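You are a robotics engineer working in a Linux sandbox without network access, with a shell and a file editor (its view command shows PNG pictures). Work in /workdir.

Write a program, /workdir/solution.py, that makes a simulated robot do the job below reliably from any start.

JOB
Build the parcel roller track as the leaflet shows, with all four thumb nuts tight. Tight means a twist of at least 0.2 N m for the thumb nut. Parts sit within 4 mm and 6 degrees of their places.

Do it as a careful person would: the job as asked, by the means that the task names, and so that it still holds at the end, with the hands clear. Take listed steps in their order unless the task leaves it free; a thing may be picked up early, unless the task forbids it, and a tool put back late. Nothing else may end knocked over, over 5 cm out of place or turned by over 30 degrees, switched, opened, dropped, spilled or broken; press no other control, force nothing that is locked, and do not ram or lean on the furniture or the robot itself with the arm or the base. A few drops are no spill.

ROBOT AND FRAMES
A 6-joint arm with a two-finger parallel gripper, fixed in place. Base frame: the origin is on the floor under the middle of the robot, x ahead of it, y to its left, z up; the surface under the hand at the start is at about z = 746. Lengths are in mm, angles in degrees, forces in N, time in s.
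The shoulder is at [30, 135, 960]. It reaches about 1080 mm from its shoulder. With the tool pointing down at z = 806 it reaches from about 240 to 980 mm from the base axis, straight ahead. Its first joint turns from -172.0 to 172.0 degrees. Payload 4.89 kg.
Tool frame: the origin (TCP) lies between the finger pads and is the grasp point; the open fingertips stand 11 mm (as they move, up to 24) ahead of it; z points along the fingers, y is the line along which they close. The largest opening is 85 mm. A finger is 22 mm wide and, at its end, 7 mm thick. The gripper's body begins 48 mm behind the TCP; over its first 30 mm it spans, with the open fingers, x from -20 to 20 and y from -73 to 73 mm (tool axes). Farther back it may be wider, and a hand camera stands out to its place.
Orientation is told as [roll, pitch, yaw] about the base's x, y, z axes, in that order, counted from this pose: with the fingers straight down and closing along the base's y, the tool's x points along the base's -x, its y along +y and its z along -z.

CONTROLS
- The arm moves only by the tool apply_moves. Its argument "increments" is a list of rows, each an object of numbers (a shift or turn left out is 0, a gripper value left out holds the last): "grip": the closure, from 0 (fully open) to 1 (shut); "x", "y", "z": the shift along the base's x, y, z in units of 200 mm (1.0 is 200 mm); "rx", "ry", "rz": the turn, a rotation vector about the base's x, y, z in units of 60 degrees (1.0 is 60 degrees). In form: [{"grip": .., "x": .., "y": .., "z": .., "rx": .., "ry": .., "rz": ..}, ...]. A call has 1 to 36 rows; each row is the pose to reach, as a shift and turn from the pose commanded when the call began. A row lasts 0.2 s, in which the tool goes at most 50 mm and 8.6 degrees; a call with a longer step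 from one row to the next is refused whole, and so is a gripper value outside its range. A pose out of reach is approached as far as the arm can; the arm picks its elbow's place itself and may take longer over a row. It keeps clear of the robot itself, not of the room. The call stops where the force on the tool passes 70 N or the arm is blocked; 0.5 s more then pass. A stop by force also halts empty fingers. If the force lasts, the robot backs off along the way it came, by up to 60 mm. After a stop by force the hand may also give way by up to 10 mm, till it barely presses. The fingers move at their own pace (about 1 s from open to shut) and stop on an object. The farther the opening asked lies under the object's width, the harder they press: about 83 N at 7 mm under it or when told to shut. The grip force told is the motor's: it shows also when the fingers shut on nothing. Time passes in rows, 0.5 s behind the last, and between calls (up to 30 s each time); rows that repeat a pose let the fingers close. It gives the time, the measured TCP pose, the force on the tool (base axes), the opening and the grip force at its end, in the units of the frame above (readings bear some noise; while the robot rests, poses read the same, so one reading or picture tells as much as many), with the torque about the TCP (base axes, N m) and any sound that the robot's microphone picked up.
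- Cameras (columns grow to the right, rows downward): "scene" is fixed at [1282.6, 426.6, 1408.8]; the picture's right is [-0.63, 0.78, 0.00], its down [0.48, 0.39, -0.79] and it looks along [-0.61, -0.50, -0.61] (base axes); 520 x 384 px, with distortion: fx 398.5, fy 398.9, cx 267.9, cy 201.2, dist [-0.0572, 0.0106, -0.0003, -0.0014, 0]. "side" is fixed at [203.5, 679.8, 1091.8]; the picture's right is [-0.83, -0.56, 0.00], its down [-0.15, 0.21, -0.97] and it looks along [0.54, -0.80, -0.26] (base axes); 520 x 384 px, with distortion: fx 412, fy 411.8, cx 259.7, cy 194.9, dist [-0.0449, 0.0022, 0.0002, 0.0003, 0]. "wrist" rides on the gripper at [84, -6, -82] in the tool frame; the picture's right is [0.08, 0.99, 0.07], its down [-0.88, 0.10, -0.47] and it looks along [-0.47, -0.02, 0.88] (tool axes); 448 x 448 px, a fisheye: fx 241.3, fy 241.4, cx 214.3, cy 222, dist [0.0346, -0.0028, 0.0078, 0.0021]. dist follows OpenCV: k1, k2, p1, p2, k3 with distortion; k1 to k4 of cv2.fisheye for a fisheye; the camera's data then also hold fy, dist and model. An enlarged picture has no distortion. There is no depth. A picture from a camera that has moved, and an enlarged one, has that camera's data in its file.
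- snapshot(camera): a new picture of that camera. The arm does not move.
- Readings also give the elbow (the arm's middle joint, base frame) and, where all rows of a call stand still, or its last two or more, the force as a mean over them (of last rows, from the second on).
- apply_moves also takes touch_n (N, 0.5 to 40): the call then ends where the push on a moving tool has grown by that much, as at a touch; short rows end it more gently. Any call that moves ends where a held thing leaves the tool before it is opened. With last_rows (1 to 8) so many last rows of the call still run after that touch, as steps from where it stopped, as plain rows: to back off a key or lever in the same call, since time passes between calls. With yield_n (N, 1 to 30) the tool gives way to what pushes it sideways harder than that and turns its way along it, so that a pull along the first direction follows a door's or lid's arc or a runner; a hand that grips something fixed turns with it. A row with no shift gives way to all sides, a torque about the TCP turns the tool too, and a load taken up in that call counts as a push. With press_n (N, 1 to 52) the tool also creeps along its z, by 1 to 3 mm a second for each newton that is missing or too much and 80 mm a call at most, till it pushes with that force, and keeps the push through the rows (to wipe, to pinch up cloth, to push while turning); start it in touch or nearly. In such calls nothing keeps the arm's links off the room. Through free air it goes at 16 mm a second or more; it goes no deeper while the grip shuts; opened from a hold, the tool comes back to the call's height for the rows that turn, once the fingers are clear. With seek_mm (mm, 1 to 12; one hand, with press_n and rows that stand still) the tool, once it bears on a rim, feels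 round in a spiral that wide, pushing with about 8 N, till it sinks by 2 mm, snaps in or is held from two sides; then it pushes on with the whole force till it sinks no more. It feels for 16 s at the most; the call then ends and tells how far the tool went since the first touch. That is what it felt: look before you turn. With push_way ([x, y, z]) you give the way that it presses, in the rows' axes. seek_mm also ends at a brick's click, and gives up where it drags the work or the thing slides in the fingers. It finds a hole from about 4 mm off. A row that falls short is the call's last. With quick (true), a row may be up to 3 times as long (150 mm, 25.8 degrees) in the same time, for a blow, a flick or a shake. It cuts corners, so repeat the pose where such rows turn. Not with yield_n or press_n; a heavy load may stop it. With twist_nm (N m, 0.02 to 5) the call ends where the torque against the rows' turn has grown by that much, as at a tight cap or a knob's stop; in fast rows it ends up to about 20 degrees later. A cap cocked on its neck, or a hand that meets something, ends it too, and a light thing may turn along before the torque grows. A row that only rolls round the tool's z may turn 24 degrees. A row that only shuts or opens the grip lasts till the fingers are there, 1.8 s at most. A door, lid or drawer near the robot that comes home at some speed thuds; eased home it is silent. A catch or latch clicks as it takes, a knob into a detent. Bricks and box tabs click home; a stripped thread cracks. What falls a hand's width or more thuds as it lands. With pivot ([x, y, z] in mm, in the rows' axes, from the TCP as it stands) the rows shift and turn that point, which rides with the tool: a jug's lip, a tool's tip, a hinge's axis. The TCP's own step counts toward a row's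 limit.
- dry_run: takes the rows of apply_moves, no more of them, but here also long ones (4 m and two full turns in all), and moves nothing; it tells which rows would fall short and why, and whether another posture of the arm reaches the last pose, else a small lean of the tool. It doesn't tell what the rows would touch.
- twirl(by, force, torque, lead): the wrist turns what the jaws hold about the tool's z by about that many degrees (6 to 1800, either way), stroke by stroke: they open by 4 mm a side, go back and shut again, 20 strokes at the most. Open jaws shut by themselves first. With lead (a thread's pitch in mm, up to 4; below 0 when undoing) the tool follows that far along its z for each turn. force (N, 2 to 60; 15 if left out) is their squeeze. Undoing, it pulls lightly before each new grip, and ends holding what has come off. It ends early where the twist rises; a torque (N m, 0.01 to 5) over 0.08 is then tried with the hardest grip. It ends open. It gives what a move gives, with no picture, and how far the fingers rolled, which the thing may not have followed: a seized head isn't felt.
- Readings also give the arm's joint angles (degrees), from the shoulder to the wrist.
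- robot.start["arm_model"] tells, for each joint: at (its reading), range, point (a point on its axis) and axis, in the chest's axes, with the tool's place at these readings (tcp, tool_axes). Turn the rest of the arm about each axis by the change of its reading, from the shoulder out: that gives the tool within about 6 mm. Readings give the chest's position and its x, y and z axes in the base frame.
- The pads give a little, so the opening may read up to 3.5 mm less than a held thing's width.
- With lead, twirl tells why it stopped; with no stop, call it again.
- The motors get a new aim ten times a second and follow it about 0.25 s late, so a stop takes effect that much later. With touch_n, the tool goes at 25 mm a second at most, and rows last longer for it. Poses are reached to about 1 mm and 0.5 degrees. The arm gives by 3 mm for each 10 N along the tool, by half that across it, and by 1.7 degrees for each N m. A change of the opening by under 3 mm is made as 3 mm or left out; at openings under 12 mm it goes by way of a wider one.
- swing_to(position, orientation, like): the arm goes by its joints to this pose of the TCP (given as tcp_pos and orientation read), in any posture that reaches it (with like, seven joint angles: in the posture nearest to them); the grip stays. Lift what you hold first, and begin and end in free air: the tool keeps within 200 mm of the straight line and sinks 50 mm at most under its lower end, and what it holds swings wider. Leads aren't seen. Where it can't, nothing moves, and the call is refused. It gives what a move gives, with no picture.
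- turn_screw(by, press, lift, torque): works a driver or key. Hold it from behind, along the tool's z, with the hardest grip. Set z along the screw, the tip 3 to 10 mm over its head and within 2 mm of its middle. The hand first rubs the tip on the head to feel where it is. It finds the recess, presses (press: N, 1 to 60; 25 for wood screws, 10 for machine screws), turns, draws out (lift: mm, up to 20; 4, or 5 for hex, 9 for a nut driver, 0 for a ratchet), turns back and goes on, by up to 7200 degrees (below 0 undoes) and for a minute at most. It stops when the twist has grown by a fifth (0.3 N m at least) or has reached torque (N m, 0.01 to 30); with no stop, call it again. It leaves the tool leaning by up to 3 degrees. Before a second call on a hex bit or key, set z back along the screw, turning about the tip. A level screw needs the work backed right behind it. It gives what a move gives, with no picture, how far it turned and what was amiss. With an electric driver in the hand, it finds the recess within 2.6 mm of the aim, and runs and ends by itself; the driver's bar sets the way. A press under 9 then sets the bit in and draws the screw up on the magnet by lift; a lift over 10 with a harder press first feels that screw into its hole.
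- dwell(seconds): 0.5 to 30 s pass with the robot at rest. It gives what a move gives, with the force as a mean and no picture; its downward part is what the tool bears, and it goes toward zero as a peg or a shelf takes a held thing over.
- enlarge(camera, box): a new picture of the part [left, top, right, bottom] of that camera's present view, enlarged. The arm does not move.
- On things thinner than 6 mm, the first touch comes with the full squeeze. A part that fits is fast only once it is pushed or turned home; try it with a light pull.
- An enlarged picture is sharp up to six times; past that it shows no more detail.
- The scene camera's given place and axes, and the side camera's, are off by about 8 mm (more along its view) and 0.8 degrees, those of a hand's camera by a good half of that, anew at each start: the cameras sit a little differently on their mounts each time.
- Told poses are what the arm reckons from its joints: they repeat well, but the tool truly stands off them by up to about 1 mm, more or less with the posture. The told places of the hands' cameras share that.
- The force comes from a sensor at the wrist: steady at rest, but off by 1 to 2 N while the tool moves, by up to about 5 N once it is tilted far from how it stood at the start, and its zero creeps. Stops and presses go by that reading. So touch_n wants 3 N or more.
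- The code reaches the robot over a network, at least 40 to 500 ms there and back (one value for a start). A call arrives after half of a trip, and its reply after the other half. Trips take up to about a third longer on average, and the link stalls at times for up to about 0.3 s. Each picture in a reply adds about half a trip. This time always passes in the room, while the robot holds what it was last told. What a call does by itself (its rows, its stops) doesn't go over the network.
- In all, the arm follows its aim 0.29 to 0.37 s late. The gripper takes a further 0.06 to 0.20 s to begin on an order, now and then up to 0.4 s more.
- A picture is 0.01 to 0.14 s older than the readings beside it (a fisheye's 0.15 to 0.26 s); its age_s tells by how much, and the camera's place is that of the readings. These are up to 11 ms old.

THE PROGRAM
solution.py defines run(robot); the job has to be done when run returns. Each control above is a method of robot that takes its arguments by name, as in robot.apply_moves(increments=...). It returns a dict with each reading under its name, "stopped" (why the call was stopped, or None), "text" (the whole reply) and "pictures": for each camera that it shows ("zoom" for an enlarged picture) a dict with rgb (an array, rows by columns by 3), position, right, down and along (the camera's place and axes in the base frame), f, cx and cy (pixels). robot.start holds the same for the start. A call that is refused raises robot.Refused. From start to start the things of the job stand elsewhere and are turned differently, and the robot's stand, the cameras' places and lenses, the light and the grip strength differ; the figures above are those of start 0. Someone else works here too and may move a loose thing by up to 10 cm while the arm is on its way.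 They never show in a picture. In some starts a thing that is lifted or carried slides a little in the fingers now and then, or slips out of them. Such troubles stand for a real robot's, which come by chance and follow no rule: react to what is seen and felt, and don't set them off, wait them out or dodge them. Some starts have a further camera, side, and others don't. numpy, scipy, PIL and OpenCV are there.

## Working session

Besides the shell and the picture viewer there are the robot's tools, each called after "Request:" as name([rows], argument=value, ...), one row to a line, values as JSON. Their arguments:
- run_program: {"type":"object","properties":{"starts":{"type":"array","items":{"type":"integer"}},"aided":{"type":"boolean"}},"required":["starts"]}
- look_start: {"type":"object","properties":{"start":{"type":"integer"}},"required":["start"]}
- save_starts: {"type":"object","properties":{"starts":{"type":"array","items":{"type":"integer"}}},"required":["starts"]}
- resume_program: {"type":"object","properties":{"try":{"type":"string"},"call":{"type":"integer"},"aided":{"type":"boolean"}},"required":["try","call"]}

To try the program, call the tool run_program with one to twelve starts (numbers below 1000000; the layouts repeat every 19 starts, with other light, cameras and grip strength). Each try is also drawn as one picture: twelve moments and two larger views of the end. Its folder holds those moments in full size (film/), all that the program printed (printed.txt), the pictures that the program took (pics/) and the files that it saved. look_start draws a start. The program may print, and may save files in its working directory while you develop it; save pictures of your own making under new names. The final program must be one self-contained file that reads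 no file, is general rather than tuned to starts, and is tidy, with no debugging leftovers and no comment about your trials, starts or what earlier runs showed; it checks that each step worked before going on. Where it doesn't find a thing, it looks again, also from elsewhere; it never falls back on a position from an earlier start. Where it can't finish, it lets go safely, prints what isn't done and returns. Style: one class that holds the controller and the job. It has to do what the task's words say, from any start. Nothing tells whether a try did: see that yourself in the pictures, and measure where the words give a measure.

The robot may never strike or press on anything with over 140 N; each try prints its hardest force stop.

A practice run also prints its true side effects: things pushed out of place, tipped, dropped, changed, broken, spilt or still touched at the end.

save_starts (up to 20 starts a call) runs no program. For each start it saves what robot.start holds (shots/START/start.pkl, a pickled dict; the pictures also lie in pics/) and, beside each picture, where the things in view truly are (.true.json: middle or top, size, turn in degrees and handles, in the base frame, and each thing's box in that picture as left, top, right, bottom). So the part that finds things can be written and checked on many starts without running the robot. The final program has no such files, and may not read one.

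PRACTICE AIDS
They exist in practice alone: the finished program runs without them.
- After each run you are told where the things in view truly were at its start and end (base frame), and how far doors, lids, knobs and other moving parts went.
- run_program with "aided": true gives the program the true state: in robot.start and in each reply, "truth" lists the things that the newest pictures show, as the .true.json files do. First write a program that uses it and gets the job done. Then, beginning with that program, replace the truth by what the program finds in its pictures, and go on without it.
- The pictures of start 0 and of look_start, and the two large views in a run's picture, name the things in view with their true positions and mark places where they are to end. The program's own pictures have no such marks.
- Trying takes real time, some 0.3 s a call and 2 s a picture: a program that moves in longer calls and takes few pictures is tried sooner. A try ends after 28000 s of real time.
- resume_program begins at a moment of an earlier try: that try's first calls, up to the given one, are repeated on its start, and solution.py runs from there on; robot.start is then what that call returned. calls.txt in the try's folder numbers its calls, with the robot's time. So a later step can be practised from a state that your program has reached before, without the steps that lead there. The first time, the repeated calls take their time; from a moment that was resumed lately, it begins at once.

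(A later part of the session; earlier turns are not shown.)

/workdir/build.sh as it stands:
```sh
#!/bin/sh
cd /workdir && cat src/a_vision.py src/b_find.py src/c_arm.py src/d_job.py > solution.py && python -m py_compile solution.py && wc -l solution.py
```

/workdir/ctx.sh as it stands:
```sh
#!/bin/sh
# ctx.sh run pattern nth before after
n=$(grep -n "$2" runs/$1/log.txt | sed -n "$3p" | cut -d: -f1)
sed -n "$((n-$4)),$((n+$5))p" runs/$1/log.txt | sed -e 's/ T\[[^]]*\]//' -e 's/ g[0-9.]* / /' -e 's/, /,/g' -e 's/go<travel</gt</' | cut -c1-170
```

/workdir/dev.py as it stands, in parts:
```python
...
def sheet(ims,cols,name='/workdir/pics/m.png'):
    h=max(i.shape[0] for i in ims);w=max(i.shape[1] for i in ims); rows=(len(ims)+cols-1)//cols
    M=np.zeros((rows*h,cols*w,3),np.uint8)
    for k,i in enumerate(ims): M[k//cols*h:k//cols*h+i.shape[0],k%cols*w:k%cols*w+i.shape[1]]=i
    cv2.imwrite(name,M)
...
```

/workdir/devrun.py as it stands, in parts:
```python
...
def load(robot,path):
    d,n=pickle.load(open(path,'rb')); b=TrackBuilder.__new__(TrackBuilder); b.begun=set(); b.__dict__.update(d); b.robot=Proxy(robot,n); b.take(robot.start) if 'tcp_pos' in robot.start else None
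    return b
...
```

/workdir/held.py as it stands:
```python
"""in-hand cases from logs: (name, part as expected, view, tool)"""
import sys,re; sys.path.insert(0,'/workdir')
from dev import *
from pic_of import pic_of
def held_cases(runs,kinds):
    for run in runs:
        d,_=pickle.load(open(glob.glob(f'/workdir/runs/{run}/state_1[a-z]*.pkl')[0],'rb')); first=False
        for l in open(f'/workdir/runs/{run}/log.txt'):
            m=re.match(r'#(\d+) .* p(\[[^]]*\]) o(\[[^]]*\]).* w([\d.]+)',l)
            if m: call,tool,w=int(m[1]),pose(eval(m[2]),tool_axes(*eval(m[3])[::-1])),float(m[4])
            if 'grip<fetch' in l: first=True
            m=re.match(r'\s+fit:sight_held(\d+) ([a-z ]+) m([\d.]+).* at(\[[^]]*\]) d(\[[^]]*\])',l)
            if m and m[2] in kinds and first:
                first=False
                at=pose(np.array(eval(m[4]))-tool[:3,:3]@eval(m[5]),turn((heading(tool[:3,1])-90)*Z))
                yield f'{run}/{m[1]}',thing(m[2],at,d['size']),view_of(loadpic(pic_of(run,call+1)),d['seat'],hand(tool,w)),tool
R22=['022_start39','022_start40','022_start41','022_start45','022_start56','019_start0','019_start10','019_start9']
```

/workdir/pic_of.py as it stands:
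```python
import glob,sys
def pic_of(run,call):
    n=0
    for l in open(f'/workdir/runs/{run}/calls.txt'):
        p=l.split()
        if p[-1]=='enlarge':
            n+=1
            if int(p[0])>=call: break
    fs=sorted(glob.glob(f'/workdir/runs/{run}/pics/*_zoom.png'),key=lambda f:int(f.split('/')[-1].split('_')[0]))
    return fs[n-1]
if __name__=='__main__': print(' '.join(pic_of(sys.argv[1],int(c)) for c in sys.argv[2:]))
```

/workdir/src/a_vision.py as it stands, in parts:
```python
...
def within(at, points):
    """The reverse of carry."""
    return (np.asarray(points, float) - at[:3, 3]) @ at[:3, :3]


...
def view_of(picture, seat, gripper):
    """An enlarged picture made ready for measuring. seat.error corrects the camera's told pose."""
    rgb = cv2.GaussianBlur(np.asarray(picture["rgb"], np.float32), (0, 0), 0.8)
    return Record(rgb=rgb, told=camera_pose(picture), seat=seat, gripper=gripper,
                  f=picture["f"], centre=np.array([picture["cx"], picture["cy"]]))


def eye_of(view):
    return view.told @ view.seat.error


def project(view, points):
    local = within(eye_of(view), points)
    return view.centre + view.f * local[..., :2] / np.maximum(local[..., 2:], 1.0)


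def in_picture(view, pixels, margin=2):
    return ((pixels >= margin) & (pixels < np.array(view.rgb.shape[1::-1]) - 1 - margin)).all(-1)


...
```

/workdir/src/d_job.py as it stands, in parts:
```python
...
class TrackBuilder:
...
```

Request:
run_program(starts=[1,4,8,13])

```text
start 1: the program ran to its end; ended at 4341 s after 1858 calls; force stops 2, the hardest at 86 N; side effects: none; picture: runs/026_start1/film.png
truly, at the start (base frame, mm): track frame middle [620.0, -101.0, 789.0], turned -97.0 degrees; steel roller middle [562.0, 224.0, 772.0], turned -4.0 degrees; steel roller middle [521.0, 227.0, 772.0], turned -4.0 degrees; steel roller middle [602.0, 221.0, 772.0], turned -4.0 degrees; steel roller middle [643.0, 218.0, 772.0], turned -4.0 degrees; steel roller middle [683.0, 215.0, 772.0], turned -4.0 degrees; steel roller middle [724.0, 212.0, 772.0], turned -4.0 degrees; brake roller middle [481.0, 230.0, 772.0], turned -4.0 degrees; steel roller middle [764.0, 209.0, 772.0], turned -4.0 degrees; spacer middle [344.0, -518.0, 781.0], turned 125.0 degrees; spacer middle [362.0, -484.0, 781.0], turned 15.0 degrees; spacer middle [458.0, -515.0, 781.0], turned -116.0 degrees; spacer middle [506.0, -538.0, 781.0], turned -66.0 degrees; guide rail middle [476.0, -346.0, 773.0], turned -166.0 degrees; guide rail middle [513.0, -410.0, 773.0], turned -172.0 degrees; end stop middle [592.0, -531.0, 792.0], turned 94.0 degrees
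truly, at the end (base frame, mm): track frame middle [619.0, -102.0, 789.0], turned -97.0 degrees; steel roller middle [614.0, -144.0, 783.0], turned -97.0 degrees; steel roller middle [219.0, 31.0, 59.0], turned -15.0 degrees; steel roller middle [619.0, -104.0, 783.0], turned 83.0 degrees; steel roller middle [624.0, -64.0, 783.0], turned -97.0 degrees; steel roller middle [629.0, -24.0, 783.0], turned -97.0 degrees; steel roller middle [634.0, 17.0, 783.0], turned -97.0 degrees; brake roller middle [609.0, -185.0, 783.0], turned 83.0 degrees; steel roller middle [638.0, 57.0, 783.0], turned 83.0 degrees; spacer middle [529.0, -203.0, 781.0], turned -7.0 degrees; spacer middle [556.0, 18.0, 781.0], turned 83.0 degrees; spacer middle [683.0, -221.0, 781.0], turned -166.0 degrees; spacer middle [710.0, -1.0, 781.0], turned -13.0 degrees; guide rail middle [697.0, -111.0, 810.0], turned 83.0 degrees; guide rail middle [542.0, -91.0, 810.0], turned 83.0 degrees; end stop middle [599.0, -262.0, 798.0], turned 83.0 degrees
failed 6
failed 18

start 4: the program ran to its end; ended at 6881 s after 3258 calls; force stops 0; side effects: none; picture: runs/026_start4/film.png
truly, at the start (base frame, mm): track frame middle [739.0, 129.0, 780.0], turned -94.0 degrees; steel roller middle [471.0, 384.0, 763.0], turned 23.0 degrees; steel roller middle [509.0, 400.0, 763.0], turned 22.0 degrees; steel roller middle [546.0, 415.0, 763.0], turned 22.0 degrees; steel roller middle [621.0, 445.0, 763.0], turned 22.0 degrees; steel roller middle [658.0, 460.0, 763.0], turned 22.0 degrees; steel roller middle [695.0, 475.0, 763.0], turned 22.0 degrees; brake roller middle [583.0, 430.0, 763.0], turned 22.0 degrees; steel roller middle [733.0, 490.0, 763.0], turned 22.0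 degrees; spacer middle [625.0, -324.0, 765.0], turned 40.0 degrees; spacer middle [653.0, -279.0, 773.0], turned 95.0 degrees; spacer middle [686.0, -310.0, 773.0], turned 127.0 degrees; spacer middle [756.0, -300.0, 773.0], turned 53.0 degrees; guide rail middle [740.0, -125.0, 764.0], turned 176.0 degrees; guide rail middle [761.0, -183.0, 764.0], turned 179.0 degrees; end stop middle [845.0, -302.0, 783.0], turned 89.0 degrees
truly, at the end (base frame, mm): track frame middle [739.0, 129.0, 780.0], turned -94.0 degrees; steel roller middle [750.0, 287.0, 775.0], turned 86.0 degrees; steel roller middle [737.0, 86.0, 775.0], turned -94.0 degrees; steel roller middle [731.0, 6.0, 775.0], turned 86.0 degrees; steel roller middle [739.0, 126.0, 780.0], turned -94.0 degrees; steel roller middle [739.0, 167.0, 775.0], turned 86.0 degrees; steel roller middle [744.0, 207.0, 775.0], turned -94.0 degrees; brake roller middle [733.0, 46.0, 775.0], turned -94.0 degrees; steel roller middle [746.0, 247.0, 775.0], turned -94.0 degrees; spacer middle [669.0, 244.0, 773.0], turned 78.0 degrees; spacer middle [809.0, 14.0, 773.0], turned 120.0 degrees; spacer middle [822.0, 234.0, 773.0], turned 168.0 degrees; spacer middle [896.0, 122.0, 750.0], turned -151.0 degrees; guide rail middle [816.0, 123.0, 801.0], turned -94.0 degrees; guide rail middle [715.0, -29.0, 785.0], turned -119.0 degrees; end stop middle [741.0, 167.0, 797.0], turned -94.0 degrees
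failed 8
failed 12
failed 14
failed 17

start 8: the program ran to its end; ended at 7633 s after 3152 calls; force stops 0; side effects: none; picture: runs/026_start8/film.png
truly, at the start (base frame, mm): track frame middle [589.0, -151.0, 799.0], turned -106.0 degrees; steel roller middle [492.0, 189.0, 781.0], turned -14.0 degrees; steel roller middle [576.0, 167.0, 781.0], turned -15.0 degrees; steel roller middle [617.0, 157.0, 781.0], turned -14.0 degrees; steel roller middle [743.0, 124.0, 781.0], turned -14.0 degrees; steel roller middle [697.0, 124.0, 781.0], turned -13.0 degrees; steel roller middle [534.0, 178.0, 781.0], turned 166.0 degrees; brake roller middle [659.0, 146.0, 781.0], turned -14.0 degrees; steel roller middle [785.0, 114.0, 781.0], turned -14.0 degrees; spacer middle [332.0, -509.0, 792.0], turned -74.0 degrees; spacer middle [381.0, -522.0, 792.0], turned -162.0 degrees; spacer middle [402.0, -499.0, 792.0], turned 79.0 degrees; spacer middle [436.0, -563.0, 792.0], turned 55.0 degrees; guide rail middle [522.0, -387.0, 782.0], turned 164.0 degrees; guide rail middle [505.0, -464.0, 782.0], turned 158.0 degrees; end stop middle [522.0, -624.0, 803.0], turned 68.0 degrees
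truly, at the end (base frame, mm): track frame middle [582.0, -148.0, 799.0], turned -107.0 degrees; steel roller middle [633.0, 13.0, 794.0], turned 73.0 degrees; steel roller middle [569.0, -192.0, 794.0], turned -107.0 degrees; steel roller middle [543.0, -275.0, 794.0], turned -107.0 degrees; steel roller middle [607.0, -68.0, 794.0], turned -107.0 degrees; steel roller middle [595.0, -110.0, 794.0], turned -107.0 degrees; steel roller middle [581.0, -151.0, 794.0], turned -107.0 degrees; brake roller middle [555.0, -233.0, 794.0], turned 73.0 degrees; steel roller middle [620.0, -27.0, 794.0], turned -107.0 degrees; spacer middle [585.0, -366.0, 767.0], turned 68.0 degrees; spacer middle [626.0, -285.0, 792.0], turned -74.0 degrees; spacer middle [539.0, -11.0, 792.0], turned 151.0 degrees; spacer middle [696.0, -60.0, 792.0], turned 106.0 degrees; guide rail middle [503.0, -124.0, 817.0], turned 73.0 degrees; guide rail middle [661.0, -172.0, 821.0], turned 73.0 degrees; end stop middle [532.0, -313.0, 809.0], turned 73.0 degrees
failed 12
failed 14
failed 18

start 13: the program ran to its end; ended at 7252 s after 3050 calls; force stops 0; side effects: none; picture: runs/026_start13/film.png
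truly, at the start (base frame, mm): track frame middle [652.0, -10.0, 792.0], turned -89.0 degrees; steel roller middle [440.0, 280.0, 774.0], turned 15.0 degrees; steel roller middle [482.0, 291.0, 774.0], turned 15.0 degrees; steel roller middle [565.0, 312.0, 774.0], turned 15.0 degrees; steel roller middle [606.0, 323.0, 774.0], turned 15.0 degrees; steel roller middle [523.0, 301.0, 774.0], turned -165.0 degrees; steel roller middle [689.0, 344.0, 774.0], turned -164.0 degrees; brake roller middle [648.0, 334.0, 774.0], turned -165.0 degrees; steel roller middle [731.0, 355.0, 774.0], turned 15.0 degrees; spacer middle [516.0, -417.0, 784.0], turned 67.0 degrees; spacer middle [523.0, -385.0, 784.0], turned -7.0 degrees; spacer middle [574.0, -366.0, 784.0], turned 12.0 degrees; spacer middle [677.0, -441.0, 784.0], turned -170.0 degrees; guide rail middle [649.0, -237.0, 775.0], turned 176.0 degrees; guide rail middle [662.0, -322.0, 775.0], turned -8.0 degrees; end stop middle [776.0, -422.0, 795.0], turned 97.0 degrees
truly, at the end (base frame, mm): track frame middle [652.0, -10.0, 792.0], turned -89.0 degrees; steel roller middle [650.0, 116.0, 786.0], turned -89.0 degrees; steel roller middle [652.0, 74.0, 786.0], turned -89.0 degrees; steel roller middle [652.0, -12.0, 786.0], turned 91.0 degrees; steel roller middle [652.0, -56.0, 786.0], turned -89.0 degrees; steel roller middle [651.0, 30.0, 786.0], turned -89.0 degrees; steel roller middle [654.0, -141.0, 786.0], turned 91.0 degrees; brake roller middle [653.0, -99.0, 786.0], turned -89.0 degrees; steel roller middle [649.0, 159.0, 786.0], turned -89.0 degrees; spacer middle [667.0, -168.0, 768.0], turned 88.0 degrees; spacer middle [735.0, -126.0, 784.0], turned 69.0 degrees; spacer middle [732.0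, 109.0, 784.0], turned 59.0 degrees; spacer middle [743.0, 45.0, 768.0], turned 96.0 degrees; guide rail middle [641.0, -219.0, 781.0], turned 178.0 degrees; guide rail middle [733.0, -8.0, 814.0], turned -90.0 degrees; end stop middle [653.0, -182.0, 801.0], turned 91.0 degrees
failed 11
failed 12
failed 14
failed 18
```

```bash
cd /workdir; cat > sum4.py <<'E'
"""per step of a stress run: time, setbacks (coded)"""
import re,sys,itertools
CODE=[('slipped','S'),('met something','b'),("can't get",'X'),('is found','N'),('where it was','W'),('between the','G'),('askew','A'),("doesn't go",'I'),('in its place','P'),('stood on','E'),('FAILED','!'),('arm was','F'),('frame','R'),('refused','r'),('tight','T'),('down on','D')]
for run in sys.argv[1:]:
    out=[];t=0;cur=None
    for l in open(f'{run}/log.txt'):
        m=re.match(r'#(\d+) t(\d+)',l)
        if m: t=int(m[2])
        if l.startswith('STEP'):
            if cur and cur[2]: out.append(f"{cur[0]}({t-cur[1]}s):"+''.join(k+(str(n) if (n:=len(list(g)))>1 else '') for k,g in itertools.groupby(cur[2])))
            cur=[l.split()[1],t,'']
        if l.startswith('PRINT Setback'): cur[2]+=next((c for a,c in CODE if a in l),'?')
    print(run[5:],' '.join(out))
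E
python sum4.py runs/026_*; ls runs/026_start1/film | tail -3; ./build.sh
```

```text
026_start1 0(107s):S 3(119s):S 6(1021s):SN2! 7(72s):S 8(72s):S 9(93s):S 10(271s):S 11(107s):S 12(117s):S 13(86s):S 14(87s):S 15(104s):S 16(87s):S 17(628s):SF 18(1160s):XFN2!
026_start13 0(118s):S 3(111s):S 6(99s):S 7(101s):S 8(86s):S 9(840s):S 10(863s):S 11(1088s):XN2! 12(1065s):N2! 13(93s):S 14(919s):SN3bX! 15(127s):GWS 16(103s):S 17(127s):SX 18(1289s):XWN!
026_start4 0(127s):S 3(37s):S 6(181s):bS 7(92s):S 8(1005s):SEWN4! 9(285s):S 10(231s):S 11(134s):S 12(1244s):X3N! 13(97s):S 14(954s):SWN6W! 15(144s):bSb 16(989s):S 17(1021s):SG! 18(122s):GWS
026_start8 0(119s):S 3(105s):S 5(342s):b6XWb6X 6(557s):b6XS 7(32s):S 8(73s):S 9(114s):S 10(882s):S 11(848s):S 12(1073s):N2! 13(103s):S 14(943s):SP16! 15(87s):S 16(168s):S 17(820s):SX2 18(1187s):N2!
09_3387s.png
10_3968s.png
11_4341s.png
1352 solution.py
```

```bash
cd /workdir && for k in 1 2; do ./ctx.sh 026_start1 "arm was" $k 6 0 | grep -v "fit:ex" | cut -c1-160; done; grep "STEP 1[78]\|DROP 1[78]" -A1 runs/026_start1/log.txt | grep -A1 DROP | cut -c1-130; grep LEAFLET runs/026_start1/log.txt
```

```text
#1385 t3057 apply_moves<go<travel 8r d[-73.6,-47.4,10.6]  p[687.6,-386.2,957.4] o[9.8,-17.1,-27.1] F[-0.6,-0.5,-1.4] w85.1 
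   pin415 thumb nut m0.15 sc0.72 at[689.1,-372.7,826.6] d[-11.55,-14.27,19.56] a[-145.0,-95.6,-24.3]
#1387 t3066 apply_moves<go<travel 11r d[74.4,-302.4,-50.1]  p[761.6,-688.5,907.5] o[-26.9,-14.4,-19.7] F[-2.3,-0.6,-0.5] w85.1 
#1389 t3069 apply_moves<go<travel 10r d[-66.0,-61.9,8.6]  p[718.2,-728.8,928.0] o[3.9,-26.4,-43.6] F[-2.2,6.8,2.9] w79.7 stopped in row 10: the force on the too
   extra {'stops so far': '1,the hardest at 72 N'}
PRINT Setback: the arm was stopped in row 10: the force on the tool passed its limit at 72 N (the readings are from after the stop); the commanded pose is now t
   pin451 thumb nut m0.16 sc0.72 at[690.7,-386.8,827.7] d[-10.8,-12.91,20.57] a[-146.4,-96.7,-12.2]
#1533 t3427 apply_moves<go<travel 10r d[60.4,-292.6,-32.0]  p[747.7,-694.7,924.9] o[-26.8,-14.4,-20.6] F[-0.9,0.2,-0.1] w85.1 
   extra {'stops so far': '1,the hardest at 72 N'}
#1535 t3430 apply_moves<go<travel 10r d[-66.8,-60.8,8.8]  p[710.8,-726.6,946.6] o[1.7,-25.9,-41.6] F[-1.3,6.0,3.2] w82.9 stopped in row 8: the force on the tool
   extra {'stops so far': '2,the hardest at 86 N'}
PRINT Setback: the arm was stopped in row 8: the force on the tool passed its limit at 86 N (the readings are from after the stop); the commanded pose is now th
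DROP 17 row 10 of 13
#1210 t2567 apply_moves<go<travel 12r d[-18.9, 458.9, 38.4]  p[557.0, -22.6, 882.3] o[-0.2, 0.0, -6.4] F[-0.8, -0.5, -0.1] T[0.1, 
LEAFLET [([791.8, -187.6, 750.1], -6, 84)]
```

```bash
cd /workdir && cat > crops.py <<'E'
from held import *
def zooms(run):
    calls=[int(l.split()[0]) for l in open(f'/workdir/runs/{run}/calls.txt') if l.split()[-1]=='enlarge']
    fs=sorted(glob.glob(f'/workdir/runs/{run}/pics/*_zoom.png'),key=lambda f:int(f.split('/')[-1].split('_')[0]))
    return list(zip(calls,fs))
def state(run,s):
    d,n=pickle.load(open(glob.glob(f'/workdir/runs/{run}/state_{s}*.pkl')[0],'rb')); b=TrackBuilder.__new__(TrackBuilder); b.__dict__.update(d); return b,n
def crops(run,k,point,half,n=2,px=300):
    b,a=state(run,f'{k}c'); _,z=state(run,f'{k+1}c' if k<18 else 'end'); out=[]
    for c,f in zooms(run):
        if not a+(z-a)*.35<c<=z: continue
        j=json.load(open(f[:-4]+'.json')); j['rgb']=np.zeros((448,448,3)); v=view_of(j,b.seat,None)
        u=project(v,np.array(point,float)); s=v.f/within(eye_of(v),point)[2]
        if s>0 and in_picture(v,u,min(half*s*.7,100)): out.append((s,c,f,u))
    ims=[]
    for s,c,f,u in sorted(out,key=lambda o:-o[0])[:2*n:2]:
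        g=px/2/half/s; im=cv2.warpAffine(cv2.imread(f),np.array([[g,0,px/2-g*u[0]],[0,g,px/2-g*u[1]]]),(px,px),flags=cv2.INTER_CUBIC)
        im=(255*(im/255)**.75).astype(np.uint8); cv2.putText(im,f'{run[9:]} s{k} #{c}',(3,12),0,.4,(0,255,255)); ims.append(im)
    return ims
E
python - <<'E'
from crops import *
ims=crops('026_start4',8,[741,167,797],100)+crops('026_start4',12,[896,122,750],90)+crops('026_start8',12,[585,-366,767],70)+crops('026_start13',11,[667,-168,768],70)+crops('026_start13',11,[743,45,768],70)+crops('026_start8',5,[620,150,781],150)
sheet(ims,4)
E
```

```text
(no output)
```

View /workdir/pics/m.png

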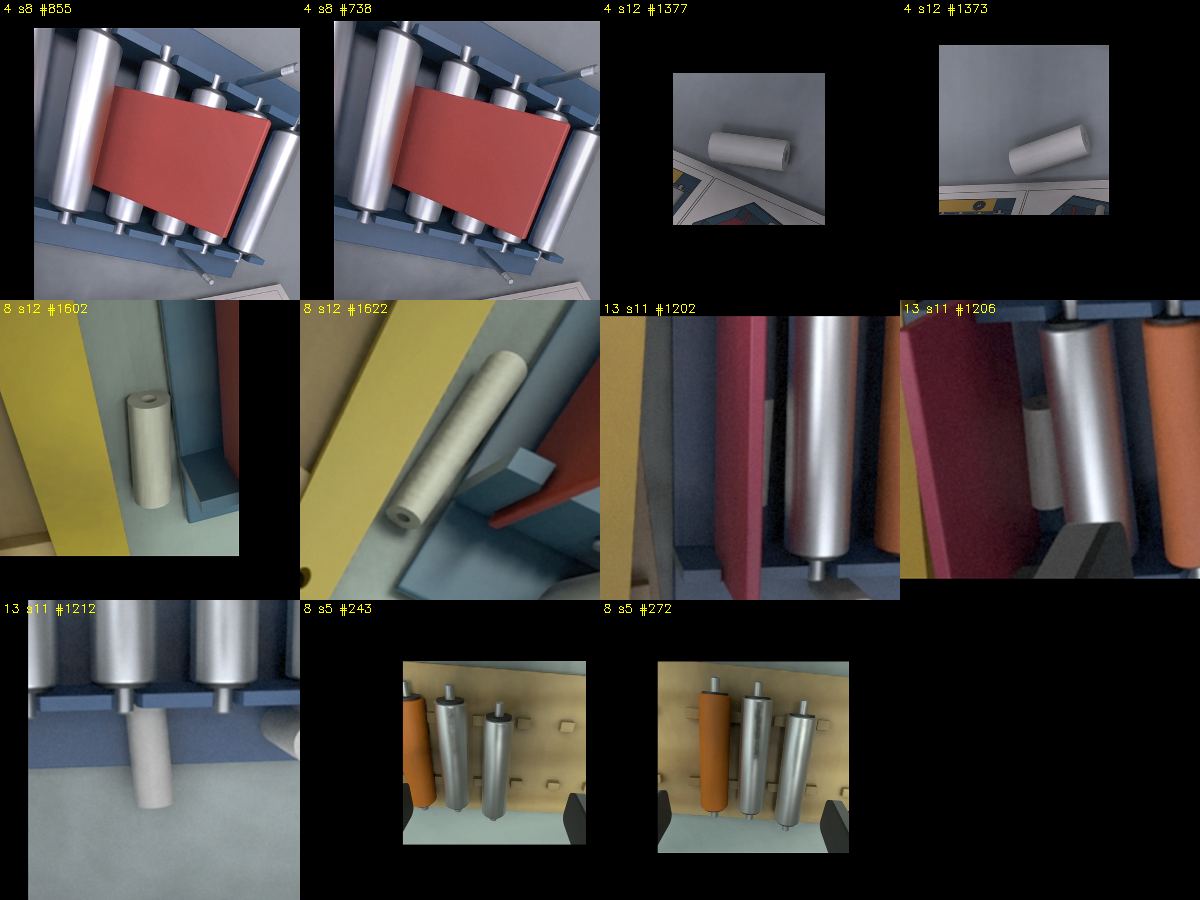

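```bash
cd /workdir && wc -l src/*.py && cat src/d_job.py | sed -n 1,420p
```

```text
  412 src/a_vision.py
  170 src/b_find.py
   65 src/c_arm.py
  705 src/d_job.py
 1352 total


# ---------------------------------------------------------------- holding parts

def hold(width, gap, level, bite, depth, offsets=(0,), play=0, proud=0.0, axes=np.eye(3)):
    """A way to hold a part across the y of axes, from about their z, and to set it in.

    gap lies between the part and each opened finger. The fingers aim at a point at the height level and
    at one of the offsets along x, and their tips go past it by bite. The part sinks into its place by
    depth, of which proud is left when it is let go, and can slide along x by play there.
    """
    return Record(width=width, gap=gap, level=level, bite=bite, depth=depth, offsets=offsets, play=play, proud=proud, axes=axes)


HOLDS = {
    "steel roller": hold(28, 1.7, 0, 5, 16, (0, -20, 20), play=2),
    "brake roller": hold(28, 1.7, 0, 5, 16, (0, -20, 20), play=2),
    "end stop": hold(6, 4, 23, 12, 32, (0, -25, 25, -45, 45), play=12),
    "spacer": hold(18, 2.5, 14, 5.5, 71.2),
    "guide rail": hold(34, 2.5, 0, 3.8, 23.2, (0, -25, 25, -50, 50)),
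    "thumb nut": hold(27.5, 2.5, 0, 4.5, 13.2, proud=5.5),
}
# For parts that lie so that they have to be stood on edge before they can be taken the usual way.
TURNING_HOLDS = {
    "end stop": hold(70, 3, 35, 6, 42, axes=np.column_stack([Y, Z, X])),
    "thumb nut": hold(27.5, 2.5, 0, 9, 5, axes=turn(90 * Y)),
}


def same_poses(item):
    """The poses in which a part would look as it does; of a round part, those with a level y."""
    axes, spin = item.at[:3, :3], item.solids[0][2]
    if spin is None:
        return [item.at @ pose(axes=turn(180 * flip)) for flip in (0 * X, X, Y, Z)]
    poses = []
    for axis in [axes[:, spin]] if item.kind == "thumb nut" else [axes[:, spin], -axes[:, spin]]:
        others = [turn((heading(axes[:, 0]) + yaw) * Z) @ X for yaw in range(0, 360, 15)] if abs(axis[2]) > 0.9 else [Z, -Z]
        for y in unit(np.cross(axis, others)):
            columns = [np.cross(y, axis), y, axis] if spin == 2 else [axis, y, np.cross(axis, y)]
            poses.append(pose(item.at[:3, 3], np.column_stack(columns)))
    return poses


def leaflet_steps(far):
    """Each part's kind, the place of its middle in the frame and its turn there, in the leaflet's order.

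    far is the sign of the frame's y on the side away from the robot, which is built first.
    """
    sides = (80 * far, -80 * far)
    return ([("steel roller", (u, 0, 34), 90) for u in NOTCHES if u != NOTCHES[-2]]
            + [("brake roller", (NOTCHES[-2], 0, 34), 90), ("end stop", (STOP_SLOT, 0, 49), 90)]
            + [("spacer", (u, v, 32), 0) for v in sides for u in (-115, 115)]
            + [("guide rail", (0, v, 61), 0) for v in sides]
            + [("thumb nut", (u, v, 74), 0) for v in sides for u in (-115, 115)])


# ---------------------------------------------------------------- the job

Setback = RuntimeError  # a step went wrong and has to be begun again
TIGHT = 0.3  # N m, well over the 0.2 N m that the job asks for
BOARD = 8.0  # the height of the boards on which the parts are laid out
# Where to look for parts, from the frame's middle: for rollers first on its left, for the rest mirrored.
STATIONS = [(0, 350), (-150, 420), (130, 400), (0, 240), (-120, 0), (60, 0), (0, -280), (-150, -400), (130, -400)]
PATIENCE = 2400  # s after which a step isn't begun again
WRIST_END = 158  # how far the last joint is turned either way


class TrackBuilder:
    def __init__(self, robot):
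        self.robot = robot
        self.frame, self.table, self.size = None, 750.0, 1.0
        self.steps, self.done = leaflet_steps(1), []
        self.begun = set()  # the steps whose part has been carried to its place
        self.loose = []  # parts whose place is known
        self.bumps = []  # where something unseen may stand in the fingers' way
        self.fixtures = []  # what else the hand has to keep clear of
        self.clues, self.blanks = [], []  # where a part went missing, and where a close look showed none
        self.held = None
        start = robot.start
        self.model = start["arm_model"]
        self.chest = pose(start["chest position"], np.array(start["chest axes"]).T)
        self.take(start)
        self.aim = self.home = self.tool
        self.lens = start["pictures"]["wrist"]
        self.mount = np.linalg.inv(self.tool) @ camera_pose(self.lens)
        self.seat = Record(error=np.eye(4))

    # ------------------------------------------------------------ moving

    def take(self, reply):
        self.reply = reply
        self.tool = pose(reply["tcp_pos"], tool_axes(*reply["orientation"][::-1]))
        self.opening = reply["gripper_width"]

    def joints_for(self, goal, bend=14):
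        """The joint angles for a pose, or None unless it leaves the elbow so much bend."""
        joints = arm_joints(self.model, np.linalg.inv(self.chest) @ goal)
        if joints is None or joints[3] < bend:
            return None
        low, high = np.array(self.model["range"]).T
        return joints if ((joints > low + 6) & (joints < high - 6))[high > low].all() else None

    def steps_between(self, start, goal, speed):
        """Poses a row apart on the straight way, turning the way round that the wrist allows."""
        twist = wrapped(heading(goal[:3, 1]) - heading(start[:3, 1]))
        if abs(twist) > 20 or np.linalg.norm(goal[:2, 3] - start[:2, 3]) > 100:
            a, b = (arm_joints(self.model, np.linalg.inv(self.chest) @ end) for end in (start, goal))
            if a is not None and b is not None:
                twist += 360 * round((b[0] - b[-1] - a[0] + a[-1] - twist) / 360)
        tilt = turn_vector(turn(-twist * Z) @ goal[:3, :3] @ start[:3, :3].T)
        shift = goal[:3, 3] - start[:3, 3]
        n = int(np.ceil(max(np.linalg.norm(shift) / (0.2 * speed), (abs(twist) + np.linalg.norm(tilt)) / 8.2) - 1e-3))
        return [pose(start[:3, 3] + k * shift, turn(k * twist * Z) @ turn(k * tilt) @ start[:3, :3])
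                for k in np.linspace(0, 1, n + 1)[1:]]

    def send(self, steps, opening=None, **options):
        """Runs through poses, one a row; tells whether the arm got to the last one without a stop."""
        for first in range(0, len(steps), 36):
            rows = []
            for step in steps[first:first + 36]:
                change = [*(step[:3, 3] - self.aim[:3, 3]) / 200, *turn_vector(step[:3, :3] @ self.aim[:3, :3].T) / 60]
                rows.append(dict(zip(("x", "y", "z", "rx", "ry", "rz"), map(float, change))))
                if opening is not None:
                    rows[-1]["grip"] = float(np.clip(1 - opening / WIDEST, 0, 1))
            try:
                self.take(self.robot.apply_moves(increments=rows, **options))
            except self.robot.Refused as refusal:
                raise Setback(f"a move was refused ({refusal})") from None
            self.aim = self.tool if self.reply["stopped"] else step
            if self.held and self.opening < self.held.width - 4:
                lost, self.held = self.held, None
                self.clues.append(self.tool[:3, 3])
                self.grip(lost.plan.opening)
                raise Setback(f"the {lost.kind} has slipped out of the fingers")
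            if self.reply["stopped"]:
                return False
        return True

    def move(self, *goals, speed=240, opening=None, rest=3, **options):
        steps = [self.aim]
        for goal in goals:
            steps += self.steps_between(steps[-1], goal, speed)
        return self.send(steps[1:] + steps[-1:] * rest, opening, **options)

    def go(self, *goals, **options):
        """A move through free air."""
        if not self.move(*goals, **options):
            raise Setback(f"the arm was {self.reply['stopped']}")
        # Rows count from the commanded pose, which isn't told: the readings keep aim from drifting off it.
        lag = np.linalg.inv(self.aim) @ self.tool
        self.aim = self.aim @ pose(0.3 * lag[:3, 3], turn(0.3 * turn_vector(lag[:3, :3])))

    def settle(self, goal, **options):
        """Goes to a pose exactly."""
        for _ in range(3):
            self.go(goal, **options)
            if np.linalg.norm((carry(goal, 30 * Z) - carry(self.tool, 30 * Z))[:2]) < 0.65:
                break

    def cruising(self, at):
        """A pose raised so far that the hand and what it holds pass over everything on the table."""
        points = np.vstack([carry(at, hand_skin(60)), *([outline(self.in_hand(at))] if self.held else [])])
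        top = max([self.table + 86 * self.size] + [outline(part)[:, 2].max() for part in self.loose])
        lift = max(0, top + 20 - points[:, 2].min())
        while any(distance_to(fixture, points + lift * Z).min() < 15 for fixture in self.fixtures):
            lift += 10
        return shifted(at, lift * Z)

    def travel(self, *goals, opening=None):
        """Goes up to cruising height and on to the poses, or as near over them as that height allows."""
        steps = [self.cruising(self.aim)]
        for goal in goals:
            steps += self.steps_between(steps[-1], self.cruising(goal), 220)
        self.go(*map(self.cruising, steps), opening=opening)

    def feel(self, goal, speed=25, force=5):
        """Goes toward a pose till something is touched; tells how far short of it the hand ended."""
        way = unit(goal[:3, 3] - self.aim[:3, 3])
        arrived = self.move(goal, speed=speed, rest=1, touch_n=force)
        short = (goal[:3, 3] - self.tool[:3, 3]) @ way
        if not arrived:
            self.aim = shifted(goal, -short * way)
        return short

    def grip(self, opening):
        self.send([self.aim] * 2, opening)

    # ------------------------------------------------------------ looking

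    def zoom(self, point, half):
        """An enlarged view from the hand camera of what lies within about half of a point."""
        local = within(self.tool @ self.mount @ self.seat.error, point)
        rim = (local[:2] + half * np.array([[-1, 0], [1, 0], [0, -1], [0, 1]])) / max(local[2], 20)
        lens = self.lens
        matrix = np.array([[lens["f"], 0, lens["cx"]], [0, lens["fy"], lens["cy"]], [0, 0, 1]])
        pixels = cv2.fisheye.distortPoints(rim[None], matrix, np.array(lens["dist"], float))[0]
        side = np.clip(np.ptp(pixels, axis=0).max() / 2, 24, 175)
        middle = np.clip((pixels.min(0) + pixels.max(0)) / 2, side, np.array(lens["rgb"].shape[1::-1]) - 1 - side)
        box = [int(round(edge)) for edge in (*(middle - side), *(middle + side))]
        picture = self.robot.enlarge(camera="wrist", box=box)["pictures"]["zoom"]
        return view_of(picture, self.seat, hand(self.tool, self.opening))

    def zoom_on(self, item):
        return self.zoom(item.at[:3, 3], radius_of(item) + 18)

    def look_from(self, point, distance, yaw=None, pitch=0.0, roll=0.0, opening=None):
        """Brings the camera to see a point clear of the fingers: from straight above with pitch and
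        roll at 0, else from as near to the angles as the arm gets. Tells whether it could."""
        outward = unit(point * [1, 1, 0])
        for slant, swivel in product((0, 8, 16, 24, 32, 40, -12, -24), (0, 25, -25)):
            axes = (turn(slant * np.cross(outward, Z))
                    @ tool_axes((heading(point) if yaw is None else yaw) + swivel, 8 + pitch, roll))
            goal = self.cruising(pose(point - axes @ (self.mount[:3, 3] + distance * turn(-8 * Y) @ Z), axes))
            if self.joints_for(goal, 24) is not None:
                self.travel(goal, opening=opening)
                return True
        return False

    def place_of(self, step):
        kind, middle, yaw = step
        return thing(kind, self.frame.at @ pose(np.multiply(middle, self.size), turn(yaw * Z)), self.size)

    def around(self, item, reach=260):
        """The other things near a thing."""
        return [other for other in (self.frame, *self.fixtures, *self.loose)
                if other is not item and distance_to(other, item.at[:3, 3]) < reach]

    def forget(self, part):
        self.loose = [other for other in self.loose if other is not part]

    # ------------------------------------------------------------ the frame

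    def spot_frame(self, middle, models):
        """One picture from high over a point, and where it shows the frame; models differ in size."""
        self.look_from(middle, 430)
        views = [self.zoom(middle, 310)]
        spots = [found for model in models for found in spot(views, model, RESTS[model.kind][0], middle, 480, 1)]
        return views, max(spots, key=lambda found: found.score, default=None)

    def find_frame(self):
        models = [thing("frame", np.eye(4), size) for size in (0.92, 0.98, 1.04)]
        for x, y in ((660, 0), (620, -200), (620, 200), (780, 0), (520, 0)):
            views, frame = self.spot_frame(np.array([x, y, self.table]), models)
            if frame:
                frame = best_of(fit(moved(frame, frame.at @ pose(axes=turn(yaw * Z))), views,
                                    (20, 20, 40, 0.01, 0.01, 10), (12, 8, 4, 2)) for yaw in (0, 180))
                if frame.match > 0.5 and self.measure_frame(frame):
                    self.steps = leaflet_steps(1 if frame.at[:2, 1] @ frame.at[:2, 3] > 0 else -1)
                    return
        raise Setback("the track frame isn't found")

    def measure_frame(self, frame):
        """Finds the frame's pose and size and the camera's true seat from views all round the frame."""
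        outward = heading(frame.at[:3, 3])
        yaw = outward + wrapped(2 * (heading(frame.at[:3, 1]) - outward)) / 2
        middle, views = pose(frame.at[:3, 3] + 40 * Z, turn((yaw - 90) * Z)), []
        for u, distance, swivel, pitch, roll in ((0, 400, 0, -22, 0), (-100, 230, 0, 15, 0), (-60, 260, -90, 0, 0),
                                                 (0, 300, 0, 0, 25), (100, 230, 0, 0, -22), (60, 260, 90, 0, 0)):
            if self.look_from(carry(middle, u * X), distance, yaw + swivel, pitch, roll, WIDEST):
                for side in (-1, 1):
                    point, half = ((u / 2 + 100 * side) * X, 110) if abs(u) < 80 else (1.2 * u * X + 60 * side * Y, 70)
                    views.append(self.zoom(carry(middle, point), half))
        slack = (20, 20, 40, 0.01, 0.01, 10)
        fit(frame, views, slack, (12, 10, 8, 6, 5, 4, 3, 2, 1), calibrate=True)
        frame = best_fit(frame, [frame.at, frame.at @ pose(axes=turn(180 * Z))], views, slack, ())
        if fit(frame, views, slack, (4, 3, 2, 1.5, 1, 0.6, 0.5), calibrate=True).match < 0.8:
            self.seat.error = np.eye(4)
            return False
        self.frame, self.table, self.size = frame, frame.at[2, 3], frame.size
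        return True

    def sight_frame(self, point, *steps):
        """Brings the frame's pose up to date from a picture of its part round a point, with the parts of
        further steps on it. If it isn't there, it is sought from above, and the answer is False."""
        others, views = [*self.loose, *([self.in_hand()] if self.held else [])], [self.zoom(point, 130)]
        model = thing(self.frame.kind, self.frame.at, self.size, frame_solids([*self.done, *steps]))
        slack = (3, 3, 0.05, 0.01, 0.01, 1)
        rough = [fit(moved(model, model.at), views, slack, reaches, others) for reaches in ((4, 3), (12, 8, 6, 4, 3))]
        # The rails have some play on the studs, so the last word is with the frame's own edges.
        frame = best_of(fit(thing("frame", each.at, self.size, model.solids), views, slack, (2, 1, 0.6, 0.4), others)
                        for each in rough)
        in_place = frame.match > (0.45 if np.abs(carry(frame.at, within(model.at, point)) - point).max() < 2.5 else 0.6)
        if not in_place:
            views, found = self.spot_frame(model.at[:3, 3], [model])
            at = (found or model).at
            at = at @ pose(axes=turn((0 if at[:3, 0] @ model.at[:3, 0] > 0 else 180) * Z))
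            guesses = [model.at] + [at @ pose(42 * k * self.size * X) for k in (-1, 0, 1)]
            frame = best_fit(model, guesses, views, (20, 20, 0.05, 0.01, 0.01, 10), self.loose)
            if frame.match < 0.5:
                raise Setback("the track frame isn't seen")
        self.frame.at = frame.at
        return in_place

    def find_leaflet(self):
        """Finds the leaflet behind the frame from two views, so that the hand can keep clear of it."""
        for aside in (0, -150, 150):
            point, views = self.frame.at[:3, 3] + [300, aside, 110], []
            for swivel in (-11, 11):
                self.look_from(point, 440, swivel, -45, opening=WIDEST)
                views.append(self.zoom(point, 330))
            leaflet = leaflet_among(shared_points(views), self.table)
            if leaflet and distance_to(leaflet, outline(self.frame)).min() > -10:
                self.fixtures.append(leaflet)
                return

    # ------------------------------------------------------------ finding the parts

    def wanted(self, kind):
        """How many parts of a kind are neither built in nor known to lie somewhere."""
        return (sum(step[0] == kind and step not in self.done for step in self.steps)
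                - sum(part.kind == kind for part in self.loose))

    def is_new(self, part, eye):
        """Whether a part is neither inside or behind something known, nor just a known one's image."""
        points, others = core(part), self.around(part)
        beyond = eye + 1.5 * (points - eye)
        twins = [other for other in (*others, *map(self.place_of, self.done)) if other.solids is part.solids]
        return not (any((distance_to(other, points) < 0).mean() > 0.1 for other in others)
                    or any(hidden_by(other, points, eye).mean() > 0.7 for other in others)
                    or any(hidden_by(twin, beyond, eye).mean() > 0.6 + 0.3 * (part.solids is ROLLER) for twin in twins))

    def candidates(self, views, kind, bases, middle):
        """What looks like a part of a kind, resting at one of some heights over the table; likeliest first."""
        count = sum(SOLIDS[step[0]] is SOLIDS[kind] for step in self.steps) + 4
        found = [part for rest, base in product(RESTS[kind], bases)
                 for part in spot(views, thing(kind, np.eye(4), self.size), rest, middle + base * Z, 250, count)
                 if part.score > 0.45 and has_its_colour(part, views) and self.is_new(part, eye_of(views[0])[:3, 3])]
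        for part in found:
            part.score -= 0.1 * sum(np.linalg.norm((part.at[:3, 3] - blank)[:2]) < 15 for blank in self.blanks)
        return sorted(found, key=lambda part: -part.score)

    def scan(self, point, sought, closely):
        """Looks for missing parts within about 220 mm of a point. Those that are laid out as usual are just
        noted. Others of the kind sought are examined; closely, also faint ones and those on top of things."""
        middle = self.frame.at[:3, 3] + np.clip(point - self.frame.at[:3, 3], (-250, -440, 0), (200, 440, 0))
        self.look_from(middle, 360, 0, opening=WIDEST)
        views = [self.zoom(middle + [a, b, 0], 115) for a, b in product((-110, 110), repeat=2)]
        eye = eye_of(views[0])[:3, 3]

        def is_missing(part):
            return self.wanted(part.kind) > 0 and self.is_new(part, eye)

        for kind in (kind for kind in HOLDS if self.wanted(kind) > 0):
            for part in self.candidates(views, kind, (16 if kind == "guide rail" else 7,), middle):
                if (part.score > (0.66 if kind == "end stop" else 0.72) and part.at[2, 2] > 0.9 and is_missing(part)
                        and distance_to(self.frame, part.at[:3, 3]) > 25
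                        and fit(part, views, (5, 5, 5, 0.01, 0.01, 5), (3, 2, 1, 0.7), self.around(part)).match > 0.25):
                    self.loose.append(part)
        tried = []
        for part in self.candidates(views, sought, (4, 22, 44) if closely else (4,), middle) if self.wanted(sought) > 0 else ():
            at = part.at
            if len(tried) < 3 and (closely or part.score > 0.66) and is_missing(part) and not any(
                    np.linalg.norm((at - other)[:2, 3]) < 20 and np.allclose(at[2, :3], other[2, :3]) for other in tried):
                if self.examine(part, views=views) and is_missing(part):
                    self.loose.append(part)
                else:
                    tried.append(at)
                    self.blanks.append(at[:3, 3])

    def search(self, kind):
        """Looks for the missing parts of a kind: where one went missing, then all round, then closely."""
        side = 1 if SOLIDS[kind] is ROLLER else -1
        looks = [(clue + aside, True) for clue in self.clues[::-1] for aside in (0 * X, -130 * X, 150 * Y, -150 * Y)]
        looks += [(self.frame.at[:3, 3] + [x, side * y, 0], closely) for closely in (False, True) for x, y in STATIONS]
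        self.clues = []
        for point, closely in looks:
            if self.wanted(kind) > 0:
                elsewhere = turn(137 * len(self.blanks) * Z) @ X * min(10 * len(self.blanks), 40)  # for a fresh view
                self.persist(1, self.scan, point + elsewhere, kind, closely)

    def examine(self, part, tool=None, views=()):
        """Measures a part's pose from the side and from over the tool's pose for taking it; tells whether it is there."""
        middle, views = part.at[:3, 3], [view for view in views if in_picture(view, project(view, part.at[:3, 3]))]
        yaw = heading(middle if tool is None else np.cross(tool[:3, 1], Z))
        roll = 20 if (turn(yaw * Z) @ Y) @ (self.frame.at[:3, 3] / 2 - middle) < 0 else -20
        distance = max(230, 2.1 * radius_of(part))
        if self.look_from(middle, distance, yaw, -8, roll, WIDEST):
            views.insert(0, self.zoom_on(part))
        if tool is not None and tool[2, 2] < -0.9:
            self.travel(tool)
        else:
            self.look_from(middle, distance, yaw, -25, -roll / 2)
        views.insert(0, self.zoom_on(part))
        pin_down(part, views, self.around(part))
        latest = fit(moved(part, part.at), views[:1], (0.5, 0.5, 0.5, 0.1, 0.1, 0.1), (1,), self.around(part))
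        return (min(part.match, latest.match + 0.08) > CONVINCING[part.kind] and has_its_colour(part, views[:2])
                and outline(part)[:, 2].min() > self.table - 6 and self.is_new(part, eye_of(views[0])[:3, 3]))

    # ------------------------------------------------------------ taking a part

    def in_hand(self, tool=None):
        return thing(self.held.kind, (self.tool if tool is None else tool) @ self.held.at, self.size)

    def awkwardness(self, tool, opening, others):
        """How poor a pose is for the opened hand; infinite where it is out of reach or hits something."""
        points = carry(tool, hand_skin(round(opening)))
        if angle_between(tool[:3, 2], -Z) > 58 or points[:, 2].min() < self.table - 0.5:
            return np.inf
        room = np.array([np.inf] + [distance_to(other, points).min() for other in others])
        joints = self.joints_for(tool) if room.min() > -2 else None
        if joints is None or self.joints_for(shifted(tool, 100 * Z), 8) is None:
            return np.inf
        cramped = np.interp(room, (-2, 1, 5, 25), (30, 9, 1, 0)).sum()
        for tip, bump in product(fingertips(tool, opening), self.bumps):
            cramped += 40 * np.exp(-np.linalg.norm((tip - bump)[:2]) / 7)
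        return cramped + abs(joints[-1]) / 60 + 0.2 * max(0, 30 - joints[3])

    def plan_with(self, hold, part, places):
        """The best way to bring a part to one of some places with a hold."""
        opening = min(hold.width * self.size + 2 * hold.gap, WIDEST)
        near_part, near_place = self.around(part, 150), self.around(places[0], 150)
        near_place = [other for other in near_place if other is not part]
        floor, tip = outline(part)[:, 2].min(), fingertip(hold.width * self.size)
        if part.kind == "thumb nut":  # one finger may come down on the edge of a board beside it
            floor = max(floor, self.table + BOARD * self.size)
        best = Record(cost=np.inf)
        for cost, lean, offset in sorted((abs(lean) / 4 + abs(offset) / 8, lean, offset) for offset in hold.offsets
                                         for lean in (0, 10, -10, 20, -20, 35, -35, 45, -45, 55, -55)):
            if cost >= best.cost:
                break
```

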